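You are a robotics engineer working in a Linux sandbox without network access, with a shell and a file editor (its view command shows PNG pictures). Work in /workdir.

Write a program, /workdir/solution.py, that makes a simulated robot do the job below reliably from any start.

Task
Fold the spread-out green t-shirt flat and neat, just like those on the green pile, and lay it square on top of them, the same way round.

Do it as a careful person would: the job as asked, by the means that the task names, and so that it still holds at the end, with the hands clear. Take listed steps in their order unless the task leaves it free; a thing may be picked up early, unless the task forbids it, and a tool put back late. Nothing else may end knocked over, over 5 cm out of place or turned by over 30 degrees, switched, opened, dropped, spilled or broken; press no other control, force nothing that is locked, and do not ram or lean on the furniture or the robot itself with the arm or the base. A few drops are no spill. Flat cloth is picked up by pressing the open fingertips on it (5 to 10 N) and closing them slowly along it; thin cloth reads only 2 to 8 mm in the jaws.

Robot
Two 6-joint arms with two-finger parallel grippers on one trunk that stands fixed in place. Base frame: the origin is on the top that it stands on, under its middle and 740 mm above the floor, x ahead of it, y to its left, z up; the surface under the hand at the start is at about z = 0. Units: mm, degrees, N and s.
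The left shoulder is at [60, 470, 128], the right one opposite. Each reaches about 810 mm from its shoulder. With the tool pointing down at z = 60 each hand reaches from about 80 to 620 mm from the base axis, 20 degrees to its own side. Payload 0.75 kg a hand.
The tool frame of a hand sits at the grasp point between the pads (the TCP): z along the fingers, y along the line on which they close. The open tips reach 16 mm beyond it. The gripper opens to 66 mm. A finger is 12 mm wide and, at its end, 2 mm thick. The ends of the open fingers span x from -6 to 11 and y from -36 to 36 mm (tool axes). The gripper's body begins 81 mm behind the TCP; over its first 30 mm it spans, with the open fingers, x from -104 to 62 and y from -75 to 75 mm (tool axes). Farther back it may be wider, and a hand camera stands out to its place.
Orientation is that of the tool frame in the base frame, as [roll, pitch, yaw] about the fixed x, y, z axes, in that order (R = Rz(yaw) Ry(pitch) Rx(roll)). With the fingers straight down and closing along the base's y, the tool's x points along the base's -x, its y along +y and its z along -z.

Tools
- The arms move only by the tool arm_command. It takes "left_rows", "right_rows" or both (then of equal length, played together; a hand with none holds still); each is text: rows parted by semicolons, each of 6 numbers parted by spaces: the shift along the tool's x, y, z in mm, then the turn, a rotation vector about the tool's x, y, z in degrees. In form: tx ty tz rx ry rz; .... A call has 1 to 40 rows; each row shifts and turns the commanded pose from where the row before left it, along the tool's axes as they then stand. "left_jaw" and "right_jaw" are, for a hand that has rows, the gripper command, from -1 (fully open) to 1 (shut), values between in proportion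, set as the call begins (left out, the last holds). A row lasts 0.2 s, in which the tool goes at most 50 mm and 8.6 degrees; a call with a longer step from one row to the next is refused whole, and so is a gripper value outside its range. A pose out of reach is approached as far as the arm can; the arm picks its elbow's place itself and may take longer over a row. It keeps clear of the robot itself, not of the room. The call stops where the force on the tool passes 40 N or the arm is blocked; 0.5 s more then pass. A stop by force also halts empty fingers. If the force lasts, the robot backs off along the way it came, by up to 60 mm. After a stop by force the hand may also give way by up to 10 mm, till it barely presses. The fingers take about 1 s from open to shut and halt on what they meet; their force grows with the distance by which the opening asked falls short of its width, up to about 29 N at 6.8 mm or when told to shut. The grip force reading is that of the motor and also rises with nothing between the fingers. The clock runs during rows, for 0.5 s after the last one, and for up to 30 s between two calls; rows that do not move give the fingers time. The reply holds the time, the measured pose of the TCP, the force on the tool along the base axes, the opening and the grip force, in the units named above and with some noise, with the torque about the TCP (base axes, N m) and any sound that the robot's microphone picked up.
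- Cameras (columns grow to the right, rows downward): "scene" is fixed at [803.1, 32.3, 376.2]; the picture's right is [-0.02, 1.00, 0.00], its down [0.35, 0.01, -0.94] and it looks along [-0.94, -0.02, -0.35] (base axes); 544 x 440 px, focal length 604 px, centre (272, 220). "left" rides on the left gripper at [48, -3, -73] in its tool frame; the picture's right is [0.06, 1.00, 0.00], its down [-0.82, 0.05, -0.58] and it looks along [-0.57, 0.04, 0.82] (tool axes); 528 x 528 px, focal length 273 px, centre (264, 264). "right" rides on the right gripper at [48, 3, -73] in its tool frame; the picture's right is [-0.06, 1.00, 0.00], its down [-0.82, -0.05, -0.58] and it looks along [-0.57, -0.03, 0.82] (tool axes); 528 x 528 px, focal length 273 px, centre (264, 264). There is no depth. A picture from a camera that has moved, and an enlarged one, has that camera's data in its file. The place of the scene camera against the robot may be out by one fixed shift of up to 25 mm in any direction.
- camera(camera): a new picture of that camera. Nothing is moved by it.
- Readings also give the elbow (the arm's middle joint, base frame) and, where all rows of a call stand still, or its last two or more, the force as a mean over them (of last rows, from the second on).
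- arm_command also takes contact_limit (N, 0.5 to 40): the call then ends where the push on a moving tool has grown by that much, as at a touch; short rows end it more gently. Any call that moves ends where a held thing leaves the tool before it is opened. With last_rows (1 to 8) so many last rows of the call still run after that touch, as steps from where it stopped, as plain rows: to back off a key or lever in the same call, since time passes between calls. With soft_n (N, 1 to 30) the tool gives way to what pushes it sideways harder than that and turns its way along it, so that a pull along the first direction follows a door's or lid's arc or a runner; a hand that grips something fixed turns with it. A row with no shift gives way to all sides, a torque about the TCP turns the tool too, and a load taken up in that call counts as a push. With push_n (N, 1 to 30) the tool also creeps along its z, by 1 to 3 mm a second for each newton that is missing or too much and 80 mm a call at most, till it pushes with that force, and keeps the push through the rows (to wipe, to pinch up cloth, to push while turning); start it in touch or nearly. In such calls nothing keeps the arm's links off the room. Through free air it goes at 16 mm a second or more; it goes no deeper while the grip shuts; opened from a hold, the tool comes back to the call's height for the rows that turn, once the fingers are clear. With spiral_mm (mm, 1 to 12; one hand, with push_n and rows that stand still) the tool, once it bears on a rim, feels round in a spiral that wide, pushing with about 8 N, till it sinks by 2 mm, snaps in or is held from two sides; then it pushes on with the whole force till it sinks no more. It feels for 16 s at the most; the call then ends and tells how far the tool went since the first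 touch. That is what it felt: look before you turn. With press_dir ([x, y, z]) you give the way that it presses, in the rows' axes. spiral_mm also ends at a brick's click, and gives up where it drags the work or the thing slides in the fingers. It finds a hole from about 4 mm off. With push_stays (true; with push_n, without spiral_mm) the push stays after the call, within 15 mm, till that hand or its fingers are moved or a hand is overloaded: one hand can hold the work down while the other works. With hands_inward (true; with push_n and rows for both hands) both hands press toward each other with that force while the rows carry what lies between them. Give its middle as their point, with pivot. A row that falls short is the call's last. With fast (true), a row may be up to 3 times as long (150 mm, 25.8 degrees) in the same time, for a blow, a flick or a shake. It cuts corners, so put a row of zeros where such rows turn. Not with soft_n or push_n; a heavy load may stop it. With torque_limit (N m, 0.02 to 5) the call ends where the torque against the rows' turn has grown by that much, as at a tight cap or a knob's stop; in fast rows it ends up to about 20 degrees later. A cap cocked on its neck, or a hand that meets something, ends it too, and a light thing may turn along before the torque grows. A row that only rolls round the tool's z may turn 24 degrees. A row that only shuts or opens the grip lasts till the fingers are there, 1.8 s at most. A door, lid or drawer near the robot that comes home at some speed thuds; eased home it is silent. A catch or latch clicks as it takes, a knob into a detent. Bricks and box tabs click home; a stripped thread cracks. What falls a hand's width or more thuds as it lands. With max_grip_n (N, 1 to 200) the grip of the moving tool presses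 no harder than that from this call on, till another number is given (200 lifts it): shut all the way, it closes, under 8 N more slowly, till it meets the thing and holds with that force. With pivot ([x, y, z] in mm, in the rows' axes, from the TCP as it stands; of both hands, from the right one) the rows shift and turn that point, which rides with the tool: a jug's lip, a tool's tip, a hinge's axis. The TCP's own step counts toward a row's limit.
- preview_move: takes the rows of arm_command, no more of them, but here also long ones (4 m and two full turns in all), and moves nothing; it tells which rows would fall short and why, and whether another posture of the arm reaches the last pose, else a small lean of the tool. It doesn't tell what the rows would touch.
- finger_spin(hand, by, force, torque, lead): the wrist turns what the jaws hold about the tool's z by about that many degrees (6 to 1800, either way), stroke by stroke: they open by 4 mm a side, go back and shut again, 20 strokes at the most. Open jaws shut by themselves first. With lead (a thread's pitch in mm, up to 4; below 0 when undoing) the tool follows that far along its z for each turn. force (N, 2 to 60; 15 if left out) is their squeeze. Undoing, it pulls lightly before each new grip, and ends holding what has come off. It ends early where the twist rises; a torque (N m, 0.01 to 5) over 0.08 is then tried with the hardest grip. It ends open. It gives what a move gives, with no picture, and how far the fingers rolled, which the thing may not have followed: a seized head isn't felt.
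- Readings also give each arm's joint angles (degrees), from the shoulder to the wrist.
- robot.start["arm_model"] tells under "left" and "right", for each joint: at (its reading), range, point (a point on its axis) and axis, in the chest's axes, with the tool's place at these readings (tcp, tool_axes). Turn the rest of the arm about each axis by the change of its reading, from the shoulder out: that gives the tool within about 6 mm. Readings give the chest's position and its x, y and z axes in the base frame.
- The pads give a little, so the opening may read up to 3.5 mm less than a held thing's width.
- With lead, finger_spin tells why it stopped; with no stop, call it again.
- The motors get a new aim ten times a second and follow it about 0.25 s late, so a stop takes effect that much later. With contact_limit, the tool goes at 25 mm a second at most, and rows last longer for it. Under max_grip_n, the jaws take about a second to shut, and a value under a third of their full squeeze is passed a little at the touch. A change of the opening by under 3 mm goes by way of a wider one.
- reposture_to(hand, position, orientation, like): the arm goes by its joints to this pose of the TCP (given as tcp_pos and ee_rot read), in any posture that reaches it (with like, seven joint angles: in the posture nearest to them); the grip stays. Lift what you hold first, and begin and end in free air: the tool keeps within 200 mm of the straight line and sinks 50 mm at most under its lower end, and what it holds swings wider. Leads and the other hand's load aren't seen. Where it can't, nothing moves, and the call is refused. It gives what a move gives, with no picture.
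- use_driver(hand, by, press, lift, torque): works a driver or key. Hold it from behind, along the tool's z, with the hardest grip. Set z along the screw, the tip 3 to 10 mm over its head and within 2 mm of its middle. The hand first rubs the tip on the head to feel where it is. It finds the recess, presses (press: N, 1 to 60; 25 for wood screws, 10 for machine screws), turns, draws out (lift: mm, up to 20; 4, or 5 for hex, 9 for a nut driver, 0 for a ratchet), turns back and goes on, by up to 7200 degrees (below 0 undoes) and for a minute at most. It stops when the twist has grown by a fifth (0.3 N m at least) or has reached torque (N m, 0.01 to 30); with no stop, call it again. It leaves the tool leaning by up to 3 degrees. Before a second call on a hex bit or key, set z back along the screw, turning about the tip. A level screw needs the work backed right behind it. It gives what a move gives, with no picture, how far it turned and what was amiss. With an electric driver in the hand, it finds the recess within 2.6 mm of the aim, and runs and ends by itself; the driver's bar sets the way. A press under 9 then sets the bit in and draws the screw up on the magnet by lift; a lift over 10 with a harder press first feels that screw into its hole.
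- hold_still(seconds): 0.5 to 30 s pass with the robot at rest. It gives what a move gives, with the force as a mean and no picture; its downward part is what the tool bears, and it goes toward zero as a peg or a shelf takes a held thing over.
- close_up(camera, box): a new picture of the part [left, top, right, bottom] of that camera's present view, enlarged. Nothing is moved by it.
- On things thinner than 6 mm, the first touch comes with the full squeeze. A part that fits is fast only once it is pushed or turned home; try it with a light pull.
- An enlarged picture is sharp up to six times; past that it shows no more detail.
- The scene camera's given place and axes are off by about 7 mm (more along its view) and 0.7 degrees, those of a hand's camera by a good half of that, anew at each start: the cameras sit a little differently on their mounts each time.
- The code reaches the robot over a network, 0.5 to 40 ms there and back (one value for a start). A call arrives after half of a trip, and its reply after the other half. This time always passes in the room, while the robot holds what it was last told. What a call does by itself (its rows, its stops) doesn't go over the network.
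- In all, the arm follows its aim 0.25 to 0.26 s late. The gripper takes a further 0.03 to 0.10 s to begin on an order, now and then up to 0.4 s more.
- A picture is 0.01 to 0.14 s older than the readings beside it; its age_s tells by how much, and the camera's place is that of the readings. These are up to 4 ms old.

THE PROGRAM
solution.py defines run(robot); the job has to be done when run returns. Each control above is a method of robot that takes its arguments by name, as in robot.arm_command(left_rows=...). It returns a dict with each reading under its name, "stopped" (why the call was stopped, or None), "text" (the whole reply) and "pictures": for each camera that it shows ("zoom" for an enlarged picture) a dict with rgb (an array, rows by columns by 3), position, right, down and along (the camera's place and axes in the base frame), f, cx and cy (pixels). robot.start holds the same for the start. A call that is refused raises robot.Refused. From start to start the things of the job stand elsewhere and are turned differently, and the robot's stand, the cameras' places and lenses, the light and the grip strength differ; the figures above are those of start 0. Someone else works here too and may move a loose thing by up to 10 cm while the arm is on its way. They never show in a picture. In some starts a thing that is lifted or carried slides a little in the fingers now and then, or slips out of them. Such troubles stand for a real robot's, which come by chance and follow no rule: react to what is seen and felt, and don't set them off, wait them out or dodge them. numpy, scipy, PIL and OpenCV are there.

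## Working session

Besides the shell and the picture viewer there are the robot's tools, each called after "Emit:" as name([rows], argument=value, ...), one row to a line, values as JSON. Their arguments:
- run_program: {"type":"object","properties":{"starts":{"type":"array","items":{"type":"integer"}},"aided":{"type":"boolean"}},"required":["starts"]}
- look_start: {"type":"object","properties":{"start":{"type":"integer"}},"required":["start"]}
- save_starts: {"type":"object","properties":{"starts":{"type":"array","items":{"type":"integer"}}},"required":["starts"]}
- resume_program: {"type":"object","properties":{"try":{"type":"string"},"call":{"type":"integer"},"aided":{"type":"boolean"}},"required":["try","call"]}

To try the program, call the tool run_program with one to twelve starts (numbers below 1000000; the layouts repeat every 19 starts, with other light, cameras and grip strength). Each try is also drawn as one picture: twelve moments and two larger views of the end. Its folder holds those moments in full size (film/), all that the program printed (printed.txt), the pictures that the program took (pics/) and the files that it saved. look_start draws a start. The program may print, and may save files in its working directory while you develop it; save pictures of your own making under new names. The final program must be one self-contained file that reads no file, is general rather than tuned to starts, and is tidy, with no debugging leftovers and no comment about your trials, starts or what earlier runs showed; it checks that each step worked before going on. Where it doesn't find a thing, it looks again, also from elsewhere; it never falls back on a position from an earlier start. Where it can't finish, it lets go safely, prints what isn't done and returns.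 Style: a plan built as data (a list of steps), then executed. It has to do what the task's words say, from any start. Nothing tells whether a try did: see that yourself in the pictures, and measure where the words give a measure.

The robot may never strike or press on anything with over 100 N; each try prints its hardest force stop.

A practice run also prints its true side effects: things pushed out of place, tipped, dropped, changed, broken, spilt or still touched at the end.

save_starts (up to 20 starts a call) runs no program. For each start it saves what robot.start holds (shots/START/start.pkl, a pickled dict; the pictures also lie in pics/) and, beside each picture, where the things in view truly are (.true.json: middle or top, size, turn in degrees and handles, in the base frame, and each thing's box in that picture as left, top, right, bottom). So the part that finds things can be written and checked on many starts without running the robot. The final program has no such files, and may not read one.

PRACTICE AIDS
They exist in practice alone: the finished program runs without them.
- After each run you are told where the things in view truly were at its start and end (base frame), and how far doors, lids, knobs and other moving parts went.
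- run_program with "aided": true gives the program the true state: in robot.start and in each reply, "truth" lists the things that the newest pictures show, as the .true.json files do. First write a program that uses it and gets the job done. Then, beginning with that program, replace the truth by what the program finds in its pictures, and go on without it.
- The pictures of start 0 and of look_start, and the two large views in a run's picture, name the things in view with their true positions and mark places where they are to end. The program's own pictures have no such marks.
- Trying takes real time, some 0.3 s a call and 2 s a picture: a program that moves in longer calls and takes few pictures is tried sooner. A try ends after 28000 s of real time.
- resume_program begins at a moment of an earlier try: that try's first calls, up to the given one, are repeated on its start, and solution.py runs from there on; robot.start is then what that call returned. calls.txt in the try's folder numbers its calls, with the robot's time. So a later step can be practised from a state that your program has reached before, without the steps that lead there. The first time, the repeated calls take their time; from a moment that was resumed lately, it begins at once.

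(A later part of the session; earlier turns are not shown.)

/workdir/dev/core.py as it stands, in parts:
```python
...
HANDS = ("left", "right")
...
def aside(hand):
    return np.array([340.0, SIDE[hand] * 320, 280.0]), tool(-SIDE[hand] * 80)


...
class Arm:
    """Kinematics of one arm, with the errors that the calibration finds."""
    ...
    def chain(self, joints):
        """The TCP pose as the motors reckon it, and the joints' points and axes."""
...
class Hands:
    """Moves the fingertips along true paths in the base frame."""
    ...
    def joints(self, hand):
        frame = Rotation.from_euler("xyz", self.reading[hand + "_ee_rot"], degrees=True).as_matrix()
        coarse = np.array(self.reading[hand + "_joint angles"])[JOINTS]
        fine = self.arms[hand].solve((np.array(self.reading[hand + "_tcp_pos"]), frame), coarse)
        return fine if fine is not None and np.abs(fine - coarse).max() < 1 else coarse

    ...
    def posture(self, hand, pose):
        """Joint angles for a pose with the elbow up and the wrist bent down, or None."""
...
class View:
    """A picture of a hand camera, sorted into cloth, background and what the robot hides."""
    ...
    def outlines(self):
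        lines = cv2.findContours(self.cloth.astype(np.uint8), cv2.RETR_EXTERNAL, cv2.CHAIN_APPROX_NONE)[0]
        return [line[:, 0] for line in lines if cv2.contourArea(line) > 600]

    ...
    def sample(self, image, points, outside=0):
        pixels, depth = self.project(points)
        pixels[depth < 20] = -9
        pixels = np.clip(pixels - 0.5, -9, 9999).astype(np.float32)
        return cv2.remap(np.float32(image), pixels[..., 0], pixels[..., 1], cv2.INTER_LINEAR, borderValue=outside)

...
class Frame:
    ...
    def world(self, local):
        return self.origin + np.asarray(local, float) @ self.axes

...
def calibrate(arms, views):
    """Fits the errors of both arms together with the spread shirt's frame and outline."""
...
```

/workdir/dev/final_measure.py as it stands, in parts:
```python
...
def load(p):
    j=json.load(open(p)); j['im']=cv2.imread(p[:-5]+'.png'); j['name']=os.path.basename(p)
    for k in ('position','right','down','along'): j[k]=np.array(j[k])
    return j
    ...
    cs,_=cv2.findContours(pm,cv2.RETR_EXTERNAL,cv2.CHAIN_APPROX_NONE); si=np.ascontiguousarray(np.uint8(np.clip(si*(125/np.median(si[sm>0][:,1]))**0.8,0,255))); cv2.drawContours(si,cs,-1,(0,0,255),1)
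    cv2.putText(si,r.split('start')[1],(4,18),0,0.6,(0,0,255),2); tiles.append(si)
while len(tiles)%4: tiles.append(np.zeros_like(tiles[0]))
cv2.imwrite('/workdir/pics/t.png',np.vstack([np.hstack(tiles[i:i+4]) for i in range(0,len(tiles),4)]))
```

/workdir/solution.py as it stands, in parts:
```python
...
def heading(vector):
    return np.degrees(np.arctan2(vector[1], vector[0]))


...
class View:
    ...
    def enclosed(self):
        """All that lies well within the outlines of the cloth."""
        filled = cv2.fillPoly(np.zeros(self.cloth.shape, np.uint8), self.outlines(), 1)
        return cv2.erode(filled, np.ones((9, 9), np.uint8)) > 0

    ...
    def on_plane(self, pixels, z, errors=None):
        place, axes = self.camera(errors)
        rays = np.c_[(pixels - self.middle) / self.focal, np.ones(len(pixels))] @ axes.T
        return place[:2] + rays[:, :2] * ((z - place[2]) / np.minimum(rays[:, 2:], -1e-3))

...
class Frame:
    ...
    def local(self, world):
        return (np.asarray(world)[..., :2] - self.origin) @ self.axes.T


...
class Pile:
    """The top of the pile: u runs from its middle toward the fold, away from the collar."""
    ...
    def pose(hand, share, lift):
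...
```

View /workdir/pics/m043.png

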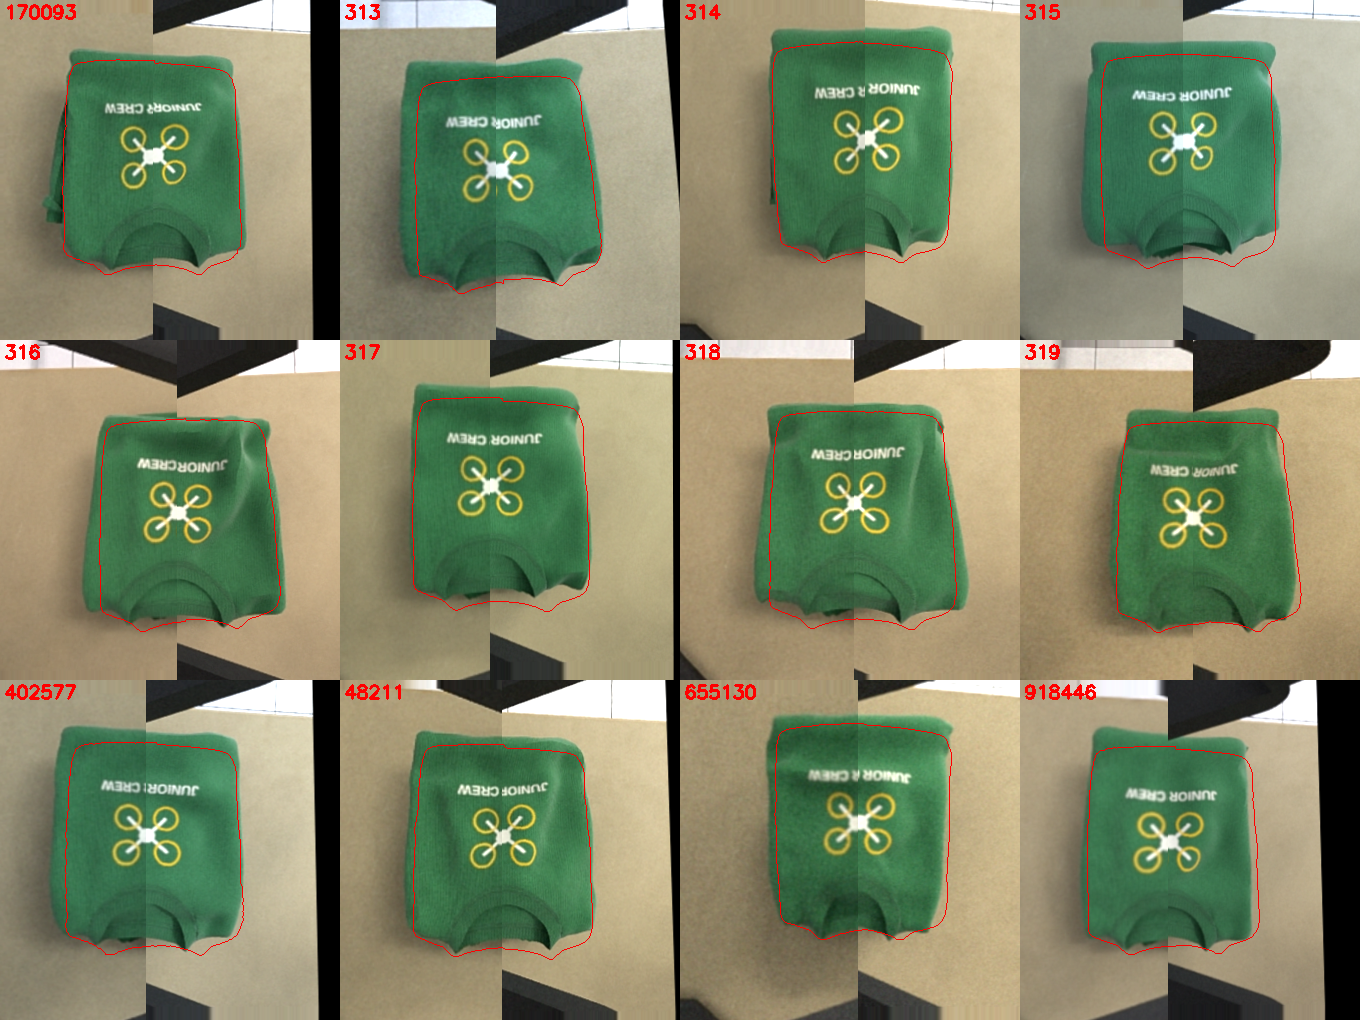

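View /workdir/pics/e1.png

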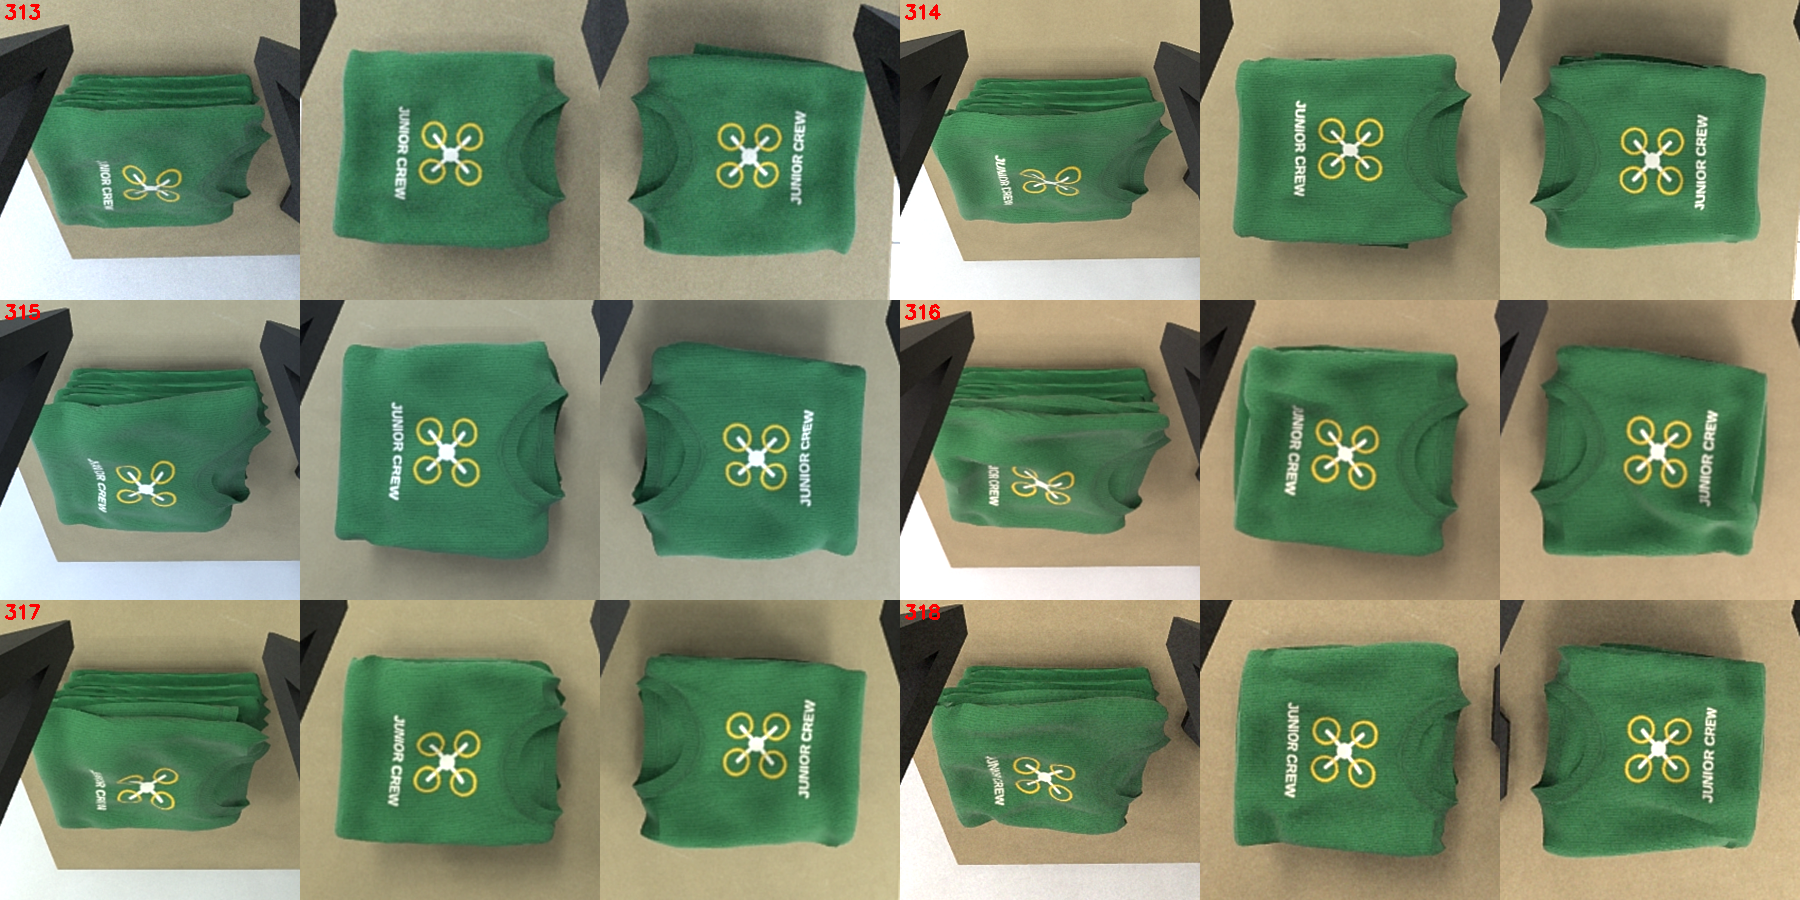

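View /workdir/pics/e2.png

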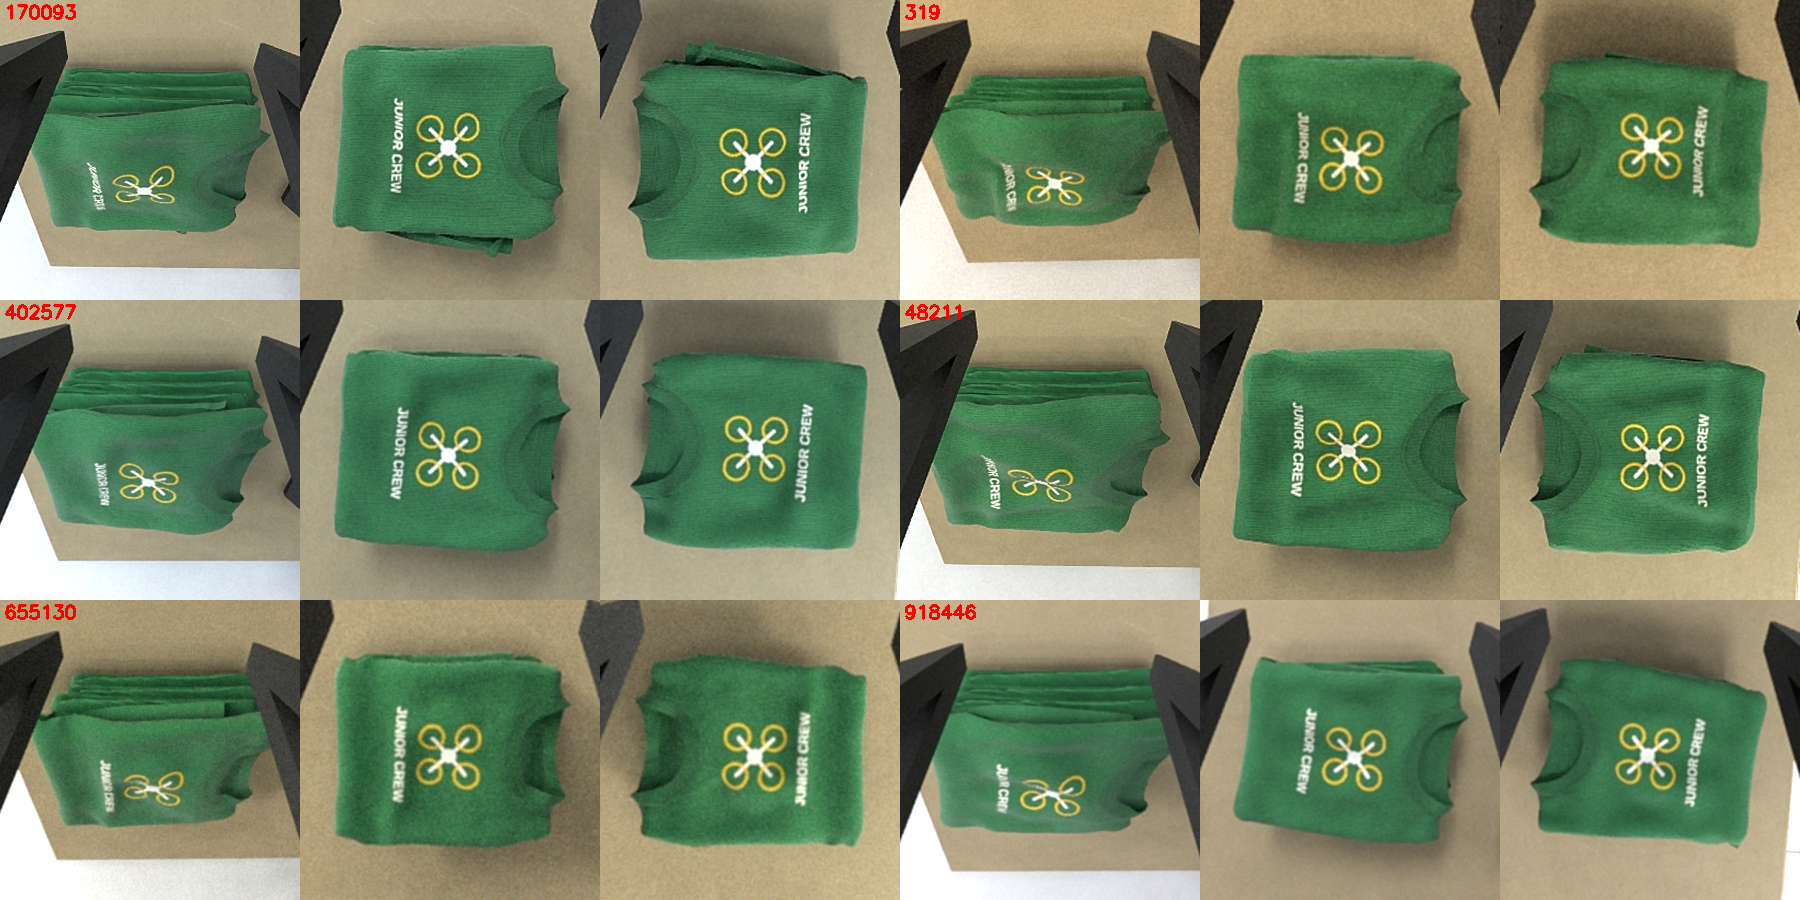

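```bash
cd /workdir && cat > dev/final_replay.py <<'EOF'
"""Rebuilds the program's views from a try's saved pictures (camera places as given, no calibration)."""
import sys,glob,json,os,cv2,numpy as np,importlib.util
spec=importlib.util.spec_from_file_location('S',os.environ.get('SOL','/workdir/solution.py')); S=importlib.util.module_from_spec(spec); spec.loader.exec_module(S)
class FView(S.View):
    def __init__(s,p):
        j=json.load(open(p)); s.name=os.path.basename(p); s.j=j
        s.rgb=cv2.imread(p[:-5]+'.png')[...,::-1].copy(); s.focal=j['f']; s.middle=np.array([j['cx'],j['cy']])
        s.pose=np.array(j['position']),S.Rotation.from_matrix(np.c_[j['right'],j['down'],j['along']]).as_matrix()
        red,green,blue=cv2.split(cv2.GaussianBlur(s.rgb.astype(np.float32),(0,0),0.8))
        s.cloth=((green-red)>0.11*(green+red+20))&(green>blue)
        s.print=s.enclosed()&(red>0.62*green)&(red>0.8*np.median(np.r_[green[s.cloth],255]))
        s.hidden=np.zeros(s.cloth.shape,np.uint8)
    def camera(s,errors=None): return s.pose
def trios(r):
    P=sorted(glob.glob(r+'/pics/*_left.json')); J=[json.load(open(p)) for p in P]
    return [[FView(p) for p in P[i:i+3]] for i in range(len(P)-2) if J[i]['along'][1]<-0.4 and J[i+1]['along'][2]<-0.97 and J[i+2]['along'][2]<-0.97 and J[i]['position'][1]>300][-2:]
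def align(T,z):
    """Shifts the cameras so that they agree on the print's drone at height z."""
    cs=[]
    for v in T:
        r,g,b=np.moveaxis(np.float32(v.rgb),-1,0); px=np.argwhere(v.print&(b<0.72*r))[:,::-1]+0.5; p=v.on_plane(px,z)
        p=p[np.linalg.norm(p-np.median(p,0),axis=1)<55]; cs.append((np.percentile(p,2,0)+np.percentile(p,98,0))/2)
    return [np.r_[np.mean(cs[1:],0)-c,0] for c in cs],np.mean(cs[1:],0)
if __name__=='__main__':
  for r in sorted(sum((glob.glob(f'/workdir/runs/{a}_start*') for a in sys.argv[1:]),[])):
    b,a=trios(r); sh,c=align(b,60)
    for T in (b,a):
        for v,d in zip(T,sh): v.pose=(v.pose[0]+d,v.pose[1])
    near=c-[20,0]
    try: P,L=S.Pile(b,near),S.Pile(a,near)
    except S.Trouble as t: print(r[-6:],t); continue
    print(r.split('start')[1],'top',P.top,L.top,'n',len(P.print),len(L.print),'pile print',P.frame.local(P.print).mean(0).round(),'shift',(P.frame.local(L.print).mean(0)-P.frame.local(P.print).mean(0)).round(),
      'turn %.1f'%S.heading(P.frame.axes@L.frame.axes[0]),'origin',P.frame.local(L.frame.origin).round(),'size %.0f %.0f -> %.0f %.0f'%(P.length,P.width,L.length,L.width))
EOF
python3 dev/final_replay.py 042 043
```

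```text
301 top 61.0 93.0 n 1717 913 pile print [24. -3.] shift [ 1. 10.] turn -2.2 origin [6. 6.] size 215 179 -> 207 200
302 top 61.0 94.0 n 1880 1227 pile print [25. -4.] shift [-1.  2.] turn -1.3 origin [12. -3.] size 214 178 -> 220 190
303 top 62.0 98.0 n 1682 1025 pile print [24. -3.] shift [-4.  4.] turn 3.6 origin [ 9. -5.] size 215 182 -> 223 185
304 top 62.0 95.0 n 1896 1090 pile print [27. -2.] shift [ 5. -2.] turn 1.5 origin [12. -6.] size 214 179 -> 217 193
305 top 62.0 103.0 n 1933 1088 pile print [29. -2.] shift [10.  7.] turn -2.1 origin [17.  2.] size 214 177 -> 204 185
306 top 62.0 96.0 n 1934 1271 pile print [27. -2.] shift [4. 4.] turn -0.5 origin [16. -2.] size 218 182 -> 221 185
307 top 62.0 104.0 n 1981 1030 pile print [28. -3.] shift [-4.  0.] turn -0.8 origin [ 9. -0.] size 218 181 -> 212 182
308 top 62.0 98.0 n 1788 752 pile print [27. -1.] shift [ 7. -8.] turn 1.1 origin [10. -7.] size 220 179 -> 213 200
309 top 61.0 87.0 n 1984 1258 pile print [26. -3.] shift [-2.  9.] turn -2.3 origin [9. 4.] size 213 179 -> 221 193
310 top 60.0 92.0 n 1546 493 pile print [25. -3.] shift [ 2. -3.] turn -1.1 origin [ 9. -1.] size 217 179 -> 216 202
311 top 61.0 100.0 n 1930 1227 pile print [26. -3.] shift [4. 6.] turn -1.3 origin [11.  4.] size 216 180 -> 207 186
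312 top 62.0 97.0 n 1853 1051 pile print [27. -3.] shift [1. 3.] turn 2.4 origin [10. -5.] size 212 176 -> 208 182
170093 top 61.0 94.0 n 1716 1030 pile print [25. -3.] shift [-1.  4.] turn -0.5 origin [11.  7.] size 214 177 -> 211 202
313 top 62.0 94.0 n 1557 783 pile print [27. -2.] shift [-1.  6.] turn 0.2 origin [8. 6.] size 213 175 -> 218 201
314 top 61.0 99.0 n 1799 1071 pile print [23. -1.] shift [ 3. -7.] turn -1.9 origin [11. -0.] size 221 181 -> 217 177
315 top 63.0 101.0 n 1099 465 pile print [21.  0.] shift [1. 9.] turn -2.2 origin [13.  4.] size 209 176 -> 205 197
316 top 60.0 85.0 n 2124 1133 pile print [28. -2.] shift [1. 9.] turn -3.7 origin [3. 3.] size 212 176 -> 212 190
317 top 61.0 89.0 n 1823 985 pile print [27. -3.] shift [ 6. 14.] turn 1.5 origin [15. -1.] size 211 176 -> 211 178
318 top 60.0 88.0 n 2228 1288 pile print [30. -1.] shift [4. 5.] turn -0.6 origin [8. 1.] size 221 182 -> 219 201
319 top 61.0 91.0 n 2106 1190 pile print [29. -4.] shift [-6. 12.] turn 0.8 origin [5. 3.] size 211 174 -> 222 185
402577 top 62.0 92.0 n 1552 921 pile print [24. -4.] shift [ 3. 10.] turn 0.4 origin [11. -1.] size 212 176 -> 216 185
48211 top 60.0 94.0 n 1868 992 pile print [26. -4.] shift [1. 3.] turn 1.2 origin [10.  1.] size 213 176 -> 213 192
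655130 top 60.0 96.0 n 1820 1409 pile print [22. -1.] shift [-3.  4.] turn -3.6 origin [8. 5.] size 217 178 -> 214 178
918446 top 61.0 98.0 n 1590 1117 pile print [24. -4.] shift [-0.  6.] turn -0.3 origin [10.  5.] size 206 174 -> 205 169
```

Emit:
save_starts(starts=[314])

```text
shots/314: start.pkl, pics/000_scene.true.json, pics/000_right.true.json, pics/000_left.true.json
```

```bash
cd /workdir && cat > dev/final_exact.py <<'EOF'
"""Replays the program's seeing on a try's saved pictures, with joints recovered from the camera places."""
import sys,glob,json,os,cv2,pickle,numpy as np
sys.path.insert(0,'/workdir/dev')
from final_replay import S
def rebuild(run,start):
    st=pickle.load(open(f'/workdir/shots/{start}/start.pkl','rb'))
    class R: pass
    robot=R(); robot.start=st; hands=S.Hands(robot); mounts={}
    axes=lambda j:S.Rotation.from_matrix(np.c_[j['right'],j['down'],j['along']]).as_matrix()
    for h in S.HANDS:
        p,f=hands.arms[h].chain(hands.joints(h))[:2]; j=st['pictures'][h]; mounts[h]=f.T@(np.array(j['position'])-p),f.T@axes(j)
    shots=[]
    for p in sorted(glob.glob(run+'/pics/*.json')):
        n,h=os.path.basename(p)[:-5].split('_')
        if int(n)==0: continue
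        j=json.load(open(p)); j['rgb']=cv2.imread(p[:-5]+'.png')[...,::-1].copy(); j['position']=np.array(j['position'])
        f=axes(j)@mounts[h][1].T; tcp=j['position']-f@mounts[h][0]
        shots.append((int(n),h,j,hands.posture(h,(tcp+f@S.TIP,f))))
    def view(i):
        n,h,j,q=shots[i]; o=[s for s in shots if abs(s[0]-n)==1 and s[1]!=h]; other=S.HANDS[h=='left']
        Q={h:q,other:o[0][3] if o else hands.posture(other,S.aside(other))}
        hands.joints=lambda k:Q[k]; robot.camera=lambda camera:{'pictures':{h:j}}
        return S.View(hands,h)
    return hands,shots,view
if __name__=='__main__':
    run=sys.argv[1]; hands,shots,view=rebuild(run,run.split('start')[1])
    L=[i for i,s in enumerate(shots[:-2]) if s[1]=='left' and s[2]['along'][1]<-0.4 and s[2]['position'][1]>300 and shots[i+1][2]['along'][2]<-0.97 and shots[i+1][1]=='left'][-2:]
    V=[view(i) for i in range(12)]; T=[[view(i+k) for k in range(3)] for i in L]
    print('fits',S.calibrate(hands.arms,V)[2].round(1))
    P=S.Pile(T[0],np.array([380.,193.])); Q=S.Pile(T[1],P.frame.origin)
    for X in (P,Q): print('top',X.top,'origin',X.frame.origin.round(),'angle %.1f'%X.frame.angle,'size %.0f %.0f'%(X.length,X.width),'n',len(X.print),'mark - middle',(X.print.mean(0)-X.frame.origin).round(1))
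    print('shift',P.frame.local(Q.print).mean(0)-P.frame.local(P.print).mean(0),'turn',S.heading(P.frame.axes@Q.frame.axes[0]))
EOF
python3 dev/final_exact.py runs/043_start314
```

```text
fits [0.8 0.7 0.9 0.8 0.9 0.8 3.4 1.1 0.7 0.5 1.1 0.7]
top 53.0 origin [377. 183.] angle 3.3 size 230 184 n 1513 mark - middle [25.2  0.3]
top 95.0 origin [387. 188.] angle 3.7 size 230 179 n 538 mark - middle [13.7 -9.7]
shift [-0.98034899 -5.42224353] turn 0.3593217259833609
```

```bash
cd /workdir && cat > /tmp/t.py <<'EOF'
import sys; sys.path.insert(0,'/workdir/dev')
from final_exact import *
run='runs/043_start314'; hands,shots,view=rebuild(run,'314')
L=[i for i,s in enumerate(shots[:-2]) if s[1]=='left' and s[2]['along'][1]<-0.4 and s[2]['position'][1]>300 and shots[i+1][2]['along'][2]<-0.97 and shots[i+1][1]=='left'][-2:]
V=[view(i) for i in range(12)]; T=[[view(i+k) for k in range(3)] for i in L]
S.calibrate(hands.arms,V); e=hands.arms['left'].errors.copy(); print(e.round(1))
rng=np.random.default_rng(0)
for k in range(16):
    hands.arms['left'].errors=e+0.05*S.Arm.ERROR_SPREAD*rng.normal(size=15)
    P=S.Pile(T[0],np.array([380.,193.])); Q=S.Pile(T[1],P.frame.origin)
    print('top',P.top,Q.top,'n',len(Q.print),'mark - middle',(Q.print.mean(0)-Q.frame.origin).round(1),'shift',(P.frame.local(Q.print).mean(0)-P.frame.local(P.print).mean(0)).round(),'turn %.1f'%S.heading(P.frame.axes@Q.frame.axes[0]))
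EOF
python3 /tmp/t.py
```

```text
[-1.2  0.7 -0.2  2.8  3.3  3.   7.5  1.7  3.9  0.1  1.7  4.8 -0.4 -0.5
 -0.1]
top 52.0 95.0 n 517 mark - middle [11.7 -9.9] shift [-2. -5.] turn -82.9
top 53.0 96.0 n 525 mark - middle [ 13.8 -10.1] shift [-1. -6.] turn 0.4
top 53.0 96.0 n 513 mark - middle [ 14.2 -10.7] shift [-1. -6.] turn 0.1
top 54.0 97.0 n 476 mark - middle [ 12.2 -11.4] shift [-1. -7.] turn -81.0
top 53.0 95.0 n 597 mark - middle [15.1 -9.3] shift [ 0. -5.] turn 0.3
top 53.0 95.0 n 566 mark - middle [12.8 -8.4] shift [-1. -5.] turn 0.5
top 52.0 94.0 n 520 mark - middle [10.5 -9.7] shift [-3. -5.] turn -83.2
top 51.0 92.0 n 634 mark - middle [17.  -8.3] shift [ 1. -5.] turn 0.4
top 51.0 93.0 n 620 mark - middle [16. -9.] shift [ 1. -5.] turn 0.2
top 51.0 93.0 n 585 mark - middle [14.1 -9.4] shift [-0. -5.] turn 0.2
top 52.0 94.0 n 646 mark - middle [16.8 -9.1] shift [ 1. -5.] turn 0.2
top 54.0 98.0 n 457 mark - middle [  8.7 -10.1] shift [-4. -7.] turn -83.5
top 53.0 95.0 n 540 mark - middle [13.2 -9.1] shift [-1. -5.] turn 0.4
top 52.0 95.0 n 601 mark - middle [15.7 -8.7] shift [ 0. -4.] turn 0.2
top 52.0 96.0 n 476 mark - middle [ 11.3 -10.4] shift [-3. -7.] turn -82.7
top 52.0 95.0 n 588 mark - middle [15.3 -9. ] shift [ 0. -5.] turn 0.2
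```

```bash
cd /workdir && cat > dev/final_measure2.py <<'EOF'
"""Laid shirt against the bare pile; each side is taken from the view straight above it, the ends from both."""
import sys; sys.path.insert(0,'/workdir/dev')
from final_replay import *
R=160
def grid(F,z):
    u,v=np.meshgrid(R-np.arange(2*R),R-np.arange(2*R),indexing='ij'); w=F.world(np.stack([u,v],-1)); return np.dstack([w,np.full(u.shape,z)])
def near(T,F,z):
    a,b=sorted(T[1:],key=lambda v:-v.pose[0][1]); g=grid(F,z)
    def get(v):
        filled=cv2.fillPoly(np.zeros(v.cloth.shape,np.uint8),v.outlines(),1); return v.sample(filled,g)>0.5,np.dstack([v.sample(v.rgb[...,k],g) for k in (2,1,0)])
    (ma,ia),(mb,ib)=get(a),get(b); m=np.hstack([ma[:,:R],mb[:,R:]]); n,l,st,_=cv2.connectedComponentsWithStats(np.uint8(m)); m=l==1+np.argmax(st[1:,4])
    return m,np.hstack([ia[:,:R],ib[:,R:]])
def sides(m):
    rows=np.arange(R-90,R+81); return np.array([R-np.argmax(m[r]) for r in rows]),np.array([2*R-1-np.argmax(m[r,::-1])-R for r in rows])
def box(m):
    ar=np.where(m.sum(1)>2)[0]; ac=np.where(m.sum(0)>2)[0]; return np.array([R-ar[0],ar[-1]-R,R-ac[0],ac[-1]-R])
tiles=[]; rows=[]
print('start | pile box | beyond it: rear collar left right | growth in width | width at rear, middle, shoulders')
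for r in sorted(sum((glob.glob(f'/workdir/runs/{a}_start*') for a in sys.argv[1:]),[])):
    if not glob.glob(r+'/pics/*'): continue
    try:
        b,a=trios(r); sh,c=align(b,60)
        for T in (b,a):
            for v,d in zip(T,sh): v.pose=(v.pose[0]+d,v.pose[1])
        F=S.Pile(b,c-[20,0]).frame
    except Exception as e: print(r,e); continue
    pm,_=near(b,F,53); sm,im=near(a,F,73); p,s=box(pm),box(sm); L,Rr=sides(sm); w=L+Rr; pl,pr=sides(pm)
    row=np.r_[s-p,(s-p)[2:].sum(),w[:30].max(),w[70:100].max(),w[-45:].max(),(pl+pr).max()]; rows.append(row)
    print('%7s'%r.split('start')[1],'|',p[:2].sum(),p[2:].sum(),'|',s-p,'|',(s-p)[2:].sum(),'|',row[5:8],'pile',row[8])
    im=np.ascontiguousarray(np.uint8(np.clip(im*(125/np.median(im[sm][:,1]))**0.8,0,255)))
    cv2.drawContours(im,cv2.findContours(np.uint8(pm),cv2.RETR_EXTERNAL,cv2.CHAIN_APPROX_NONE)[0],-1,(0,0,255),1); cv2.putText(im,r.split('start')[1],(4,18),0,0.6,(0,0,255),2); tiles.append(im[10:-20,20:-20])
print('mean',np.mean(rows,0).round(1),'sd',np.std(rows,0).round(1))
for t,r in zip(tiles,range(99)): pass
while len(tiles)%6: tiles.append(np.zeros_like(tiles[0]))
cv2.imwrite('/workdir/pics/t.png',np.vstack([np.hstack(tiles[i:i+6]) for i in range(0,len(tiles),6)]))
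EOF
sed -i "s/(4,18),0,0.6/(24,30),0,0.6/" dev/final_measure2.py; rm -f pics/t.png; python3 dev/final_measure2.py 042 043
```

```text
start | pile box | beyond it: rear collar left right | growth in width | width at rear, middle, shoulders
    301 | 218 181 | [12 -3 22  5] | 27 | [190 201 205] pile 181
    302 | 217 178 | [23  0  6 14] | 20 | [177 187 198] pile 178
    303 | 223 182 | [14  1  0 11] | 11 | [182 188 193] pile 182
    304 | 223 179 | [ 18 -10   2  12] | 14 | [176 190 193] pile 179
    305 | 223 180 | [ 18 -12  11   0] | 11 | [173 190 189] pile 180
    306 | 224 182 | [24 -9  8  6] | 14 | [180 188 195] pile 182
    307 | 222 181 | [20 -4 14  6] | 20 | [182 197 200] pile 181
    308 | 226 180 | [15 -9  5 19] | 24 | [185 200 204] pile 179
    309 | 221 181 | [17 -5 13  4] | 17 | [186 191 193] pile 181
    310 | 217 179 | [17 -3 16 12] | 28 | [178 196 206] pile 179
    311 | 220 181 | [16 -8 17  8] | 25 | [181 199 206] pile 180
    312 | 223 177 | [ 11 -12  -1   7] | 6 | [171 180 182] pile 177
 170093 | 219 179 | [13 -6 18 10] | 28 | [174 194 206] pile 179
    313 | 221 176 | [16 -3 23  6] | 29 | [191 199 205] pile 175
    314 | 224 193 | [27 -2  2  7] | 9 | [175 193 199] pile 193
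    315 | 223 178 | [ 17 -12  17  12] | 29 | [182 199 207] pile 178
    316 | 215 176 | [ 8 -2 12  7] | 19 | [180 190 190] pile 176
    317 | 219 179 | [ 15 -12  -1   1] | 0 | [170 175 178] pile 179
    318 | 224 183 | [10 -7  9 10] | 19 | [184 197 200] pile 182
    319 | 216 175 | [15  0  9  3] | 12 | [173 181 187] pile 174
 402577 | 219 178 | [15 -7  6  4] | 10 | [182 184 186] pile 178
  48211 | 219 177 | [13 -5 12 13] | 25 | [183 190 202] pile 177
 655130 | 220 188 | [16  1  5  5] | 10 | [172 190 198] pile 188
 918446 | 214 176 | [14 -4  3  3] | 6 | [168 175 181] pile 176
mean [ 16.   -5.5   9.5   7.7  17.2 179.  190.6 196.  179.8] sd [4.2 4.2 6.9 4.4 8.3 6.  7.4 8.6 4. ]
```

View /workdir/pics/t.png

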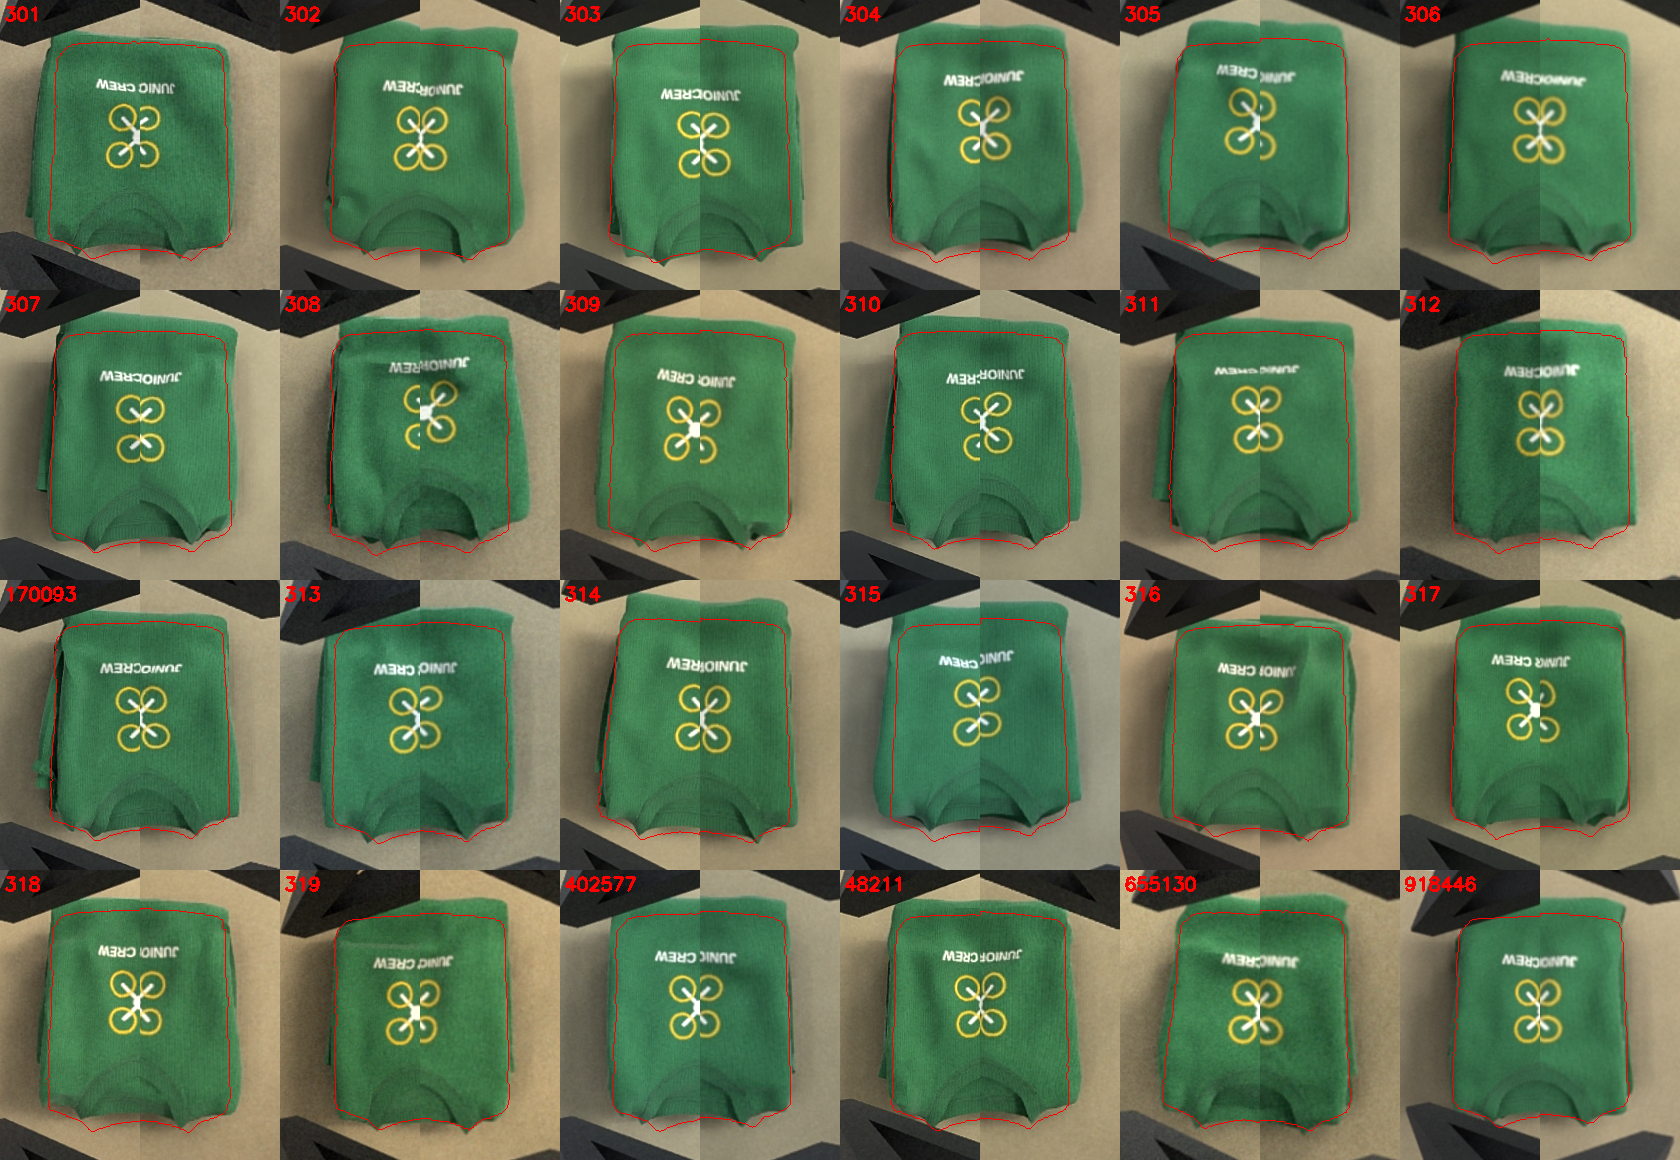

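```bash
cd /workdir; for r in 032 033 034 035 036 037 038; do d=$(ls -d runs/${r}_start* | head -1); echo "== $r"; grep -nE "ALLOWANCE *=|ALLOWANCE, |AIM_OFF, |AIM_OFF =|middle_line\(points, \(50|off_middle =|line = |TOP_OFF|TOP_SHIFT" $d/solution.py | cut -c1-170; done; cat dev/skew2.py | head -30; cat dev/check.sh dev/build.sh; diff <(grep -vE '^\s*(note|scene|profile)\(' <(cat dev/core.py dev/steps.py)) solution.py && echo in-sync
```

```text
== 032
733:        self.frame = self.half = self.outline = self.pile = None
763:        self.outline = patches[0]
777:    job.outline = np.vstack([np.linspace(a, b, 200) for a, b in zip(corners, np.roll(corners, -1, 0))])
801:        line = Frame((x, start[1] + share * (middle - start[1])), (1 - share) * shirt.angle)
832:    line = job.pile.width / 2
898:        line = Frame(place, frame.angle + share * twist)
1002:    line = f"[{SPY.n}] {text} "
1013:            line = f"[{SPY.n}] {text} ONPILE top {t['top_z']} pile {p['centre'][:2]} {f.angle} neck {f.local(t['neck']).round()} corners {f.local(t['corners']).round
== 033
738:        self.frame = self.half = self.outline = self.pile = None
768:        self.outline = patches[0]
782:    job.outline = np.vstack([np.linspace(a, b, 200) for a, b in zip(corners, np.roll(corners, -1, 0))])
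806:        line = Frame((x, start[1] + share * (middle - start[1])), (1 - share) * shirt.angle)
837:    line = job.pile.width / 2
897:        line = Frame(place, frame.angle + share * twist)
1009:    line = f"[{SPY.n}] {text} "
1020:            line = f"[{SPY.n}] {text} ONPILE top {t['top_z']} pile {p['centre'][:2]} {f.angle} neck {f.local(t['neck']).round()} corners {f.local(t['corners']).round
== 034
739:        self.frame = self.half = self.outline = self.pile = None
769:        self.outline = patches[0]
783:    job.outline = np.vstack([np.linspace(a, b, 200) for a, b in zip(corners, np.roll(corners, -1, 0))])
807:        line = Frame((x, start[1] + share * (middle - start[1])), (1 - share) * shirt.angle)
838:    line = job.pile.width / 2
898:        line = Frame(place, angle + self.line)
1055:    line = f"[{SPY.n}] {text} "
1066:            line = f"[{SPY.n}] {text} ONPILE top {t['top_z']} pile {p['centre'][:2]} {f.angle} neck {f.local(t['neck']).round()} corners {f.local(t['corners']).round
== 035
740:        self.frame = self.half = self.outline = self.pile = None
770:        self.outline = patches[0]
784:    job.outline = np.vstack([np.linspace(a, b, 200) for a, b in zip(corners, np.roll(corners, -1, 0))])
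808:        line = Frame((x, start[1] + share * (middle - start[1])), (1 - share) * shirt.angle)
840:    line = job.pile.width / 2
877:    middle = middle_line(points, (50, 80, 110))
905:        line = Frame(place, angle + self.line)
1037:    line = f"[{SPY.n}] {text} "
1048:            line = f"[{SPY.n}] {text} ONPILE top {t['top_z']} pile {p['centre'][:2]} {f.angle} neck {f.local(t['neck']).round()} corners {f.local(t['corners']).round
== 036
804:HEM_ALLOWANCE, SLEEVE_ALLOWANCE, CROSS_ALLOWANCE = 4.0, 20.0, 52.0
824:        self.frame = self.half = self.outline = self.pile = self.pile_home = None
872:        shape, outline = self.points()[::6], self.see_shirt(self.level)
918:        line = Frame((x, start[1] + share * (end[1] - start[1])), (1 - share) * shirt.angle)
948:    side, other, line = SIDE[hand], HANDS[hand == "left"], job.pile.width / 2
964:    fold_over(hands, grips, {hand: lay(hand, HEM_ALLOWANCE), other: lay(other, SLEEVE_ALLOWANCE, 130, 32, 35)}, ARC, 16, 8)
969:    side, outline = SIDE[hand], job.see_shirt(6.0)
981:    return Frame(job.frame.world([2 * job.pile.length + CROSS_ALLOWANCE, middle]), job.frame.angle + 180)
992:    middle, lays = middle_line(points, (50, 80, 110)) - 7, {}
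1001:    outline = job.see_shirt(level)
1089:    job.outline = None
1192:    line = f"[{SPY.n}] {text} "
1203:            line = f"[{SPY.n}] {text} ONPILE top {t['top_z']} pile {p['centre'][:2]} {f.angle} neck {f.local(t['neck']).round()} corners {f.local(t['corners']).round
== 037
811:HEM_ALLOWANCE, SLEEVE_ALLOWANCE, CROSS_ALLOWANCE = 4.0, 20.0, 52.0
832:        self.frame = self.half = self.outline = self.pile = self.pile_home = None
880:        shape, outline = self.points()[::6], self.see_shirt(self.level)
926:        line = Frame((x, start[1] + share * (end[1] - start[1])), (1 - share) * shirt.angle)
956:    side, other, line = SIDE[hand], HANDS[hand == "left"], job.pile.width / 2
972:    fold_over(hands, grips, {hand: lay(hand, HEM_ALLOWANCE), other: lay(other, SLEEVE_ALLOWANCE, 130, 32, 35)}, ARC, 16, 8)
977:    side, outline = SIDE[hand], job.see_shirt(6.0)
989:    return Frame(job.frame.world([2 * job.pile.length + CROSS_ALLOWANCE, middle]), job.frame.angle + 180)
1000:    middle, lays = middle_line(points, (50, 80, 110)) - 7, {}
1009:    outline = job.see_shirt(level)
1111:    job.outline = None
1214:    line = f"[{SPY.n}] {text} "
1225:            line = f"[{SPY.n}] {text} ONPILE top {t['top_z']} pile {p['centre'][:2]} {f.angle} neck {f.local(t['neck']).round()} corners {f.local(t['corners']).round
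== 038
817:HEM_ALLOWANCE, SLEEVE_ALLOWANCE, CROSS_ALLOWANCE = 4.0, 20.0, 60.0
838:        self.frame = self.half = self.outline = self.pile = self.pile_home = None
886:        shape, outline = self.points()[::6], self.see_shirt(self.level)
932:        line = Frame((x, start[1] + share * (end[1] - start[1])), (1 - share) * shirt.angle)
962:    side, other, line = SIDE[hand], HANDS[hand == "left"], job.pile.width / 2
978:    fold_over(hands, grips, {hand: lay(hand, HEM_ALLOWANCE), other: lay(other, SLEEVE_ALLOWANCE, 130, 32, 35)}, ARC, 16, 8)
983:    side, outline = SIDE[hand], job.see_shirt(6.0)
995:    return Frame(job.frame.world([2 * job.pile.length + CROSS_ALLOWANCE, middle]), job.frame.angle + 180)
1006:    middle, lays = middle_line(points, (50, 80, 110)) - 7, {}
1015:    outline = job.see_shirt(level)
1116:    job.outline = None
1219:    line = f"[{SPY.n}] {text} "
1230:            line = f"[{SPY.n}] {text} ONPILE top {t['top_z']} pile {p['centre'][:2]} {f.angle} neck {f.local(t['neck']).round()} corners {f.local(t['corners']).round
1263:    return [dict(HEM_ALLOWANCE=-2.0, SLEEVE_ALLOWANCE=14.0), dict(HEM_ALLOWANCE=-4.0, SLEEVE_ALLOWANCE=6.0)][start % 2]
import sys; sys.path.insert(0,'/workdir/dev')
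from ortho import *
import re,glob
src=open('/workdir/dev/steps.py').read(); exec(src[:src.index('# ---------------------------------------------------------------- looking')].replace('Trouble','Exception'),globals())
np.set_printoptions(precision=2)
R=[]
for d in sorted(sum([glob.glob(f'/workdir/runs/{a}_start*') for a in sys.argv[1:]],[])):
    N=open(d+'/notes.txt').read()
    m=re.findall(r'LOOK laid ONPILE top \S+ pile \[.*?\] (\S+) neck \[(\S+) (\S+)\] corners (\[\[.*?\]\]) hem (\[\[.*?\]\])',N)
    if not m: continue
    c=np.array(eval(m[0][3].replace(' ',','))); c=c[np.argsort(-c[:,0])]; fold=c[:2][np.argsort(c[:2,1])]; rear=c[2:][np.argsort(c[2:,1])]; hem=np.array(eval(m[0][4].replace(' ',',')))
    fin=[rear[:,1].mean()-fold[:,1].mean(),float(m[0][2])-fold[:,1].mean(),hem[:,1].mean()-fold[:,1].mean(),fold[0,0]-fold[1,0], fold[:,1].mean()]
    H,V,L=cached(os.path.basename(d)); n=int(re.findall(r'\[(\d+)\] LOOK turned',N)[-1]); vs=[v for v in V if v.n<=n][-4:]
    P=TopView(vs,14.0,1.5).patches(); o=min(P,key=lambda p:np.linalg.norm(middle_of(p)-[258,-60])); p=Frame((258,45),90).local(o); u=p[:,0].max()
    front=middle_line(p,u-np.array([30,45,60,75])); rr=middle_line(p,u-np.array([135,150,165,180]))
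    tilt=edge_at(p,(0,front-73),(1,0))[0]-edge_at(p,(0,front+73),(1,0))[0]
    neck=p[p[:,0]<p[:,0].min()+45]; 
    pa=float(re.findall(r'\] pile \[.*?\] (\S+)',N)[2]); s=re.findall(r'down t=\S+ \| l \[(\S+) (\S+) .*? r \[(\S+) (\S+) ',N)[-1]; dn=float(s[2])-float(s[0])
    s=re.findall(r'shut t=\S+ \| l \[(\S+) (\S+) .*? r \[(\S+) (\S+) ',N)[-1]; pin=float(s[3])-float(s[1])
    sk=-2 if '036' in d else 0
    line=np.degrees(dn/150)-float(m[0][0])
    R.append([rr-front,tilt,pin,line,sk]+fin); print(d[-12:],np.round(R[-1],1))
R=np.array(R); print('mean',R.mean(0).round(1)); print('std ',R.std(0).round(1)); print(np.corrcoef(R.T)[5:8])
for cols in ([0],[0,3],[0,2,3],[0,1,3],[0,2,4],[0,1,2,3,4]):
    A=np.c_[R[:,cols],np.ones(len(R))]; y=R[:,5:8].mean(1); b=np.linalg.lstsq(A,y,rcond=None)[0]; print(cols,b,(y-A@b).std(),y.std())
sh /workdir/dev/build.sh; cd /workdir; python3 dev/dry.py "$@" | tee /tmp/o; for d in $(grep -o '/tmp/tmp[^ ]*' /tmp/o); do python3 dev/clear.py $d | tr ";" "\n" | awk "\$NF<25 || \$3<50" | tr "\n" ";"; echo; done
cd /workdir/dev; cat core.py steps.py devlog.py exp.py > ../solution.py
in-sync
```

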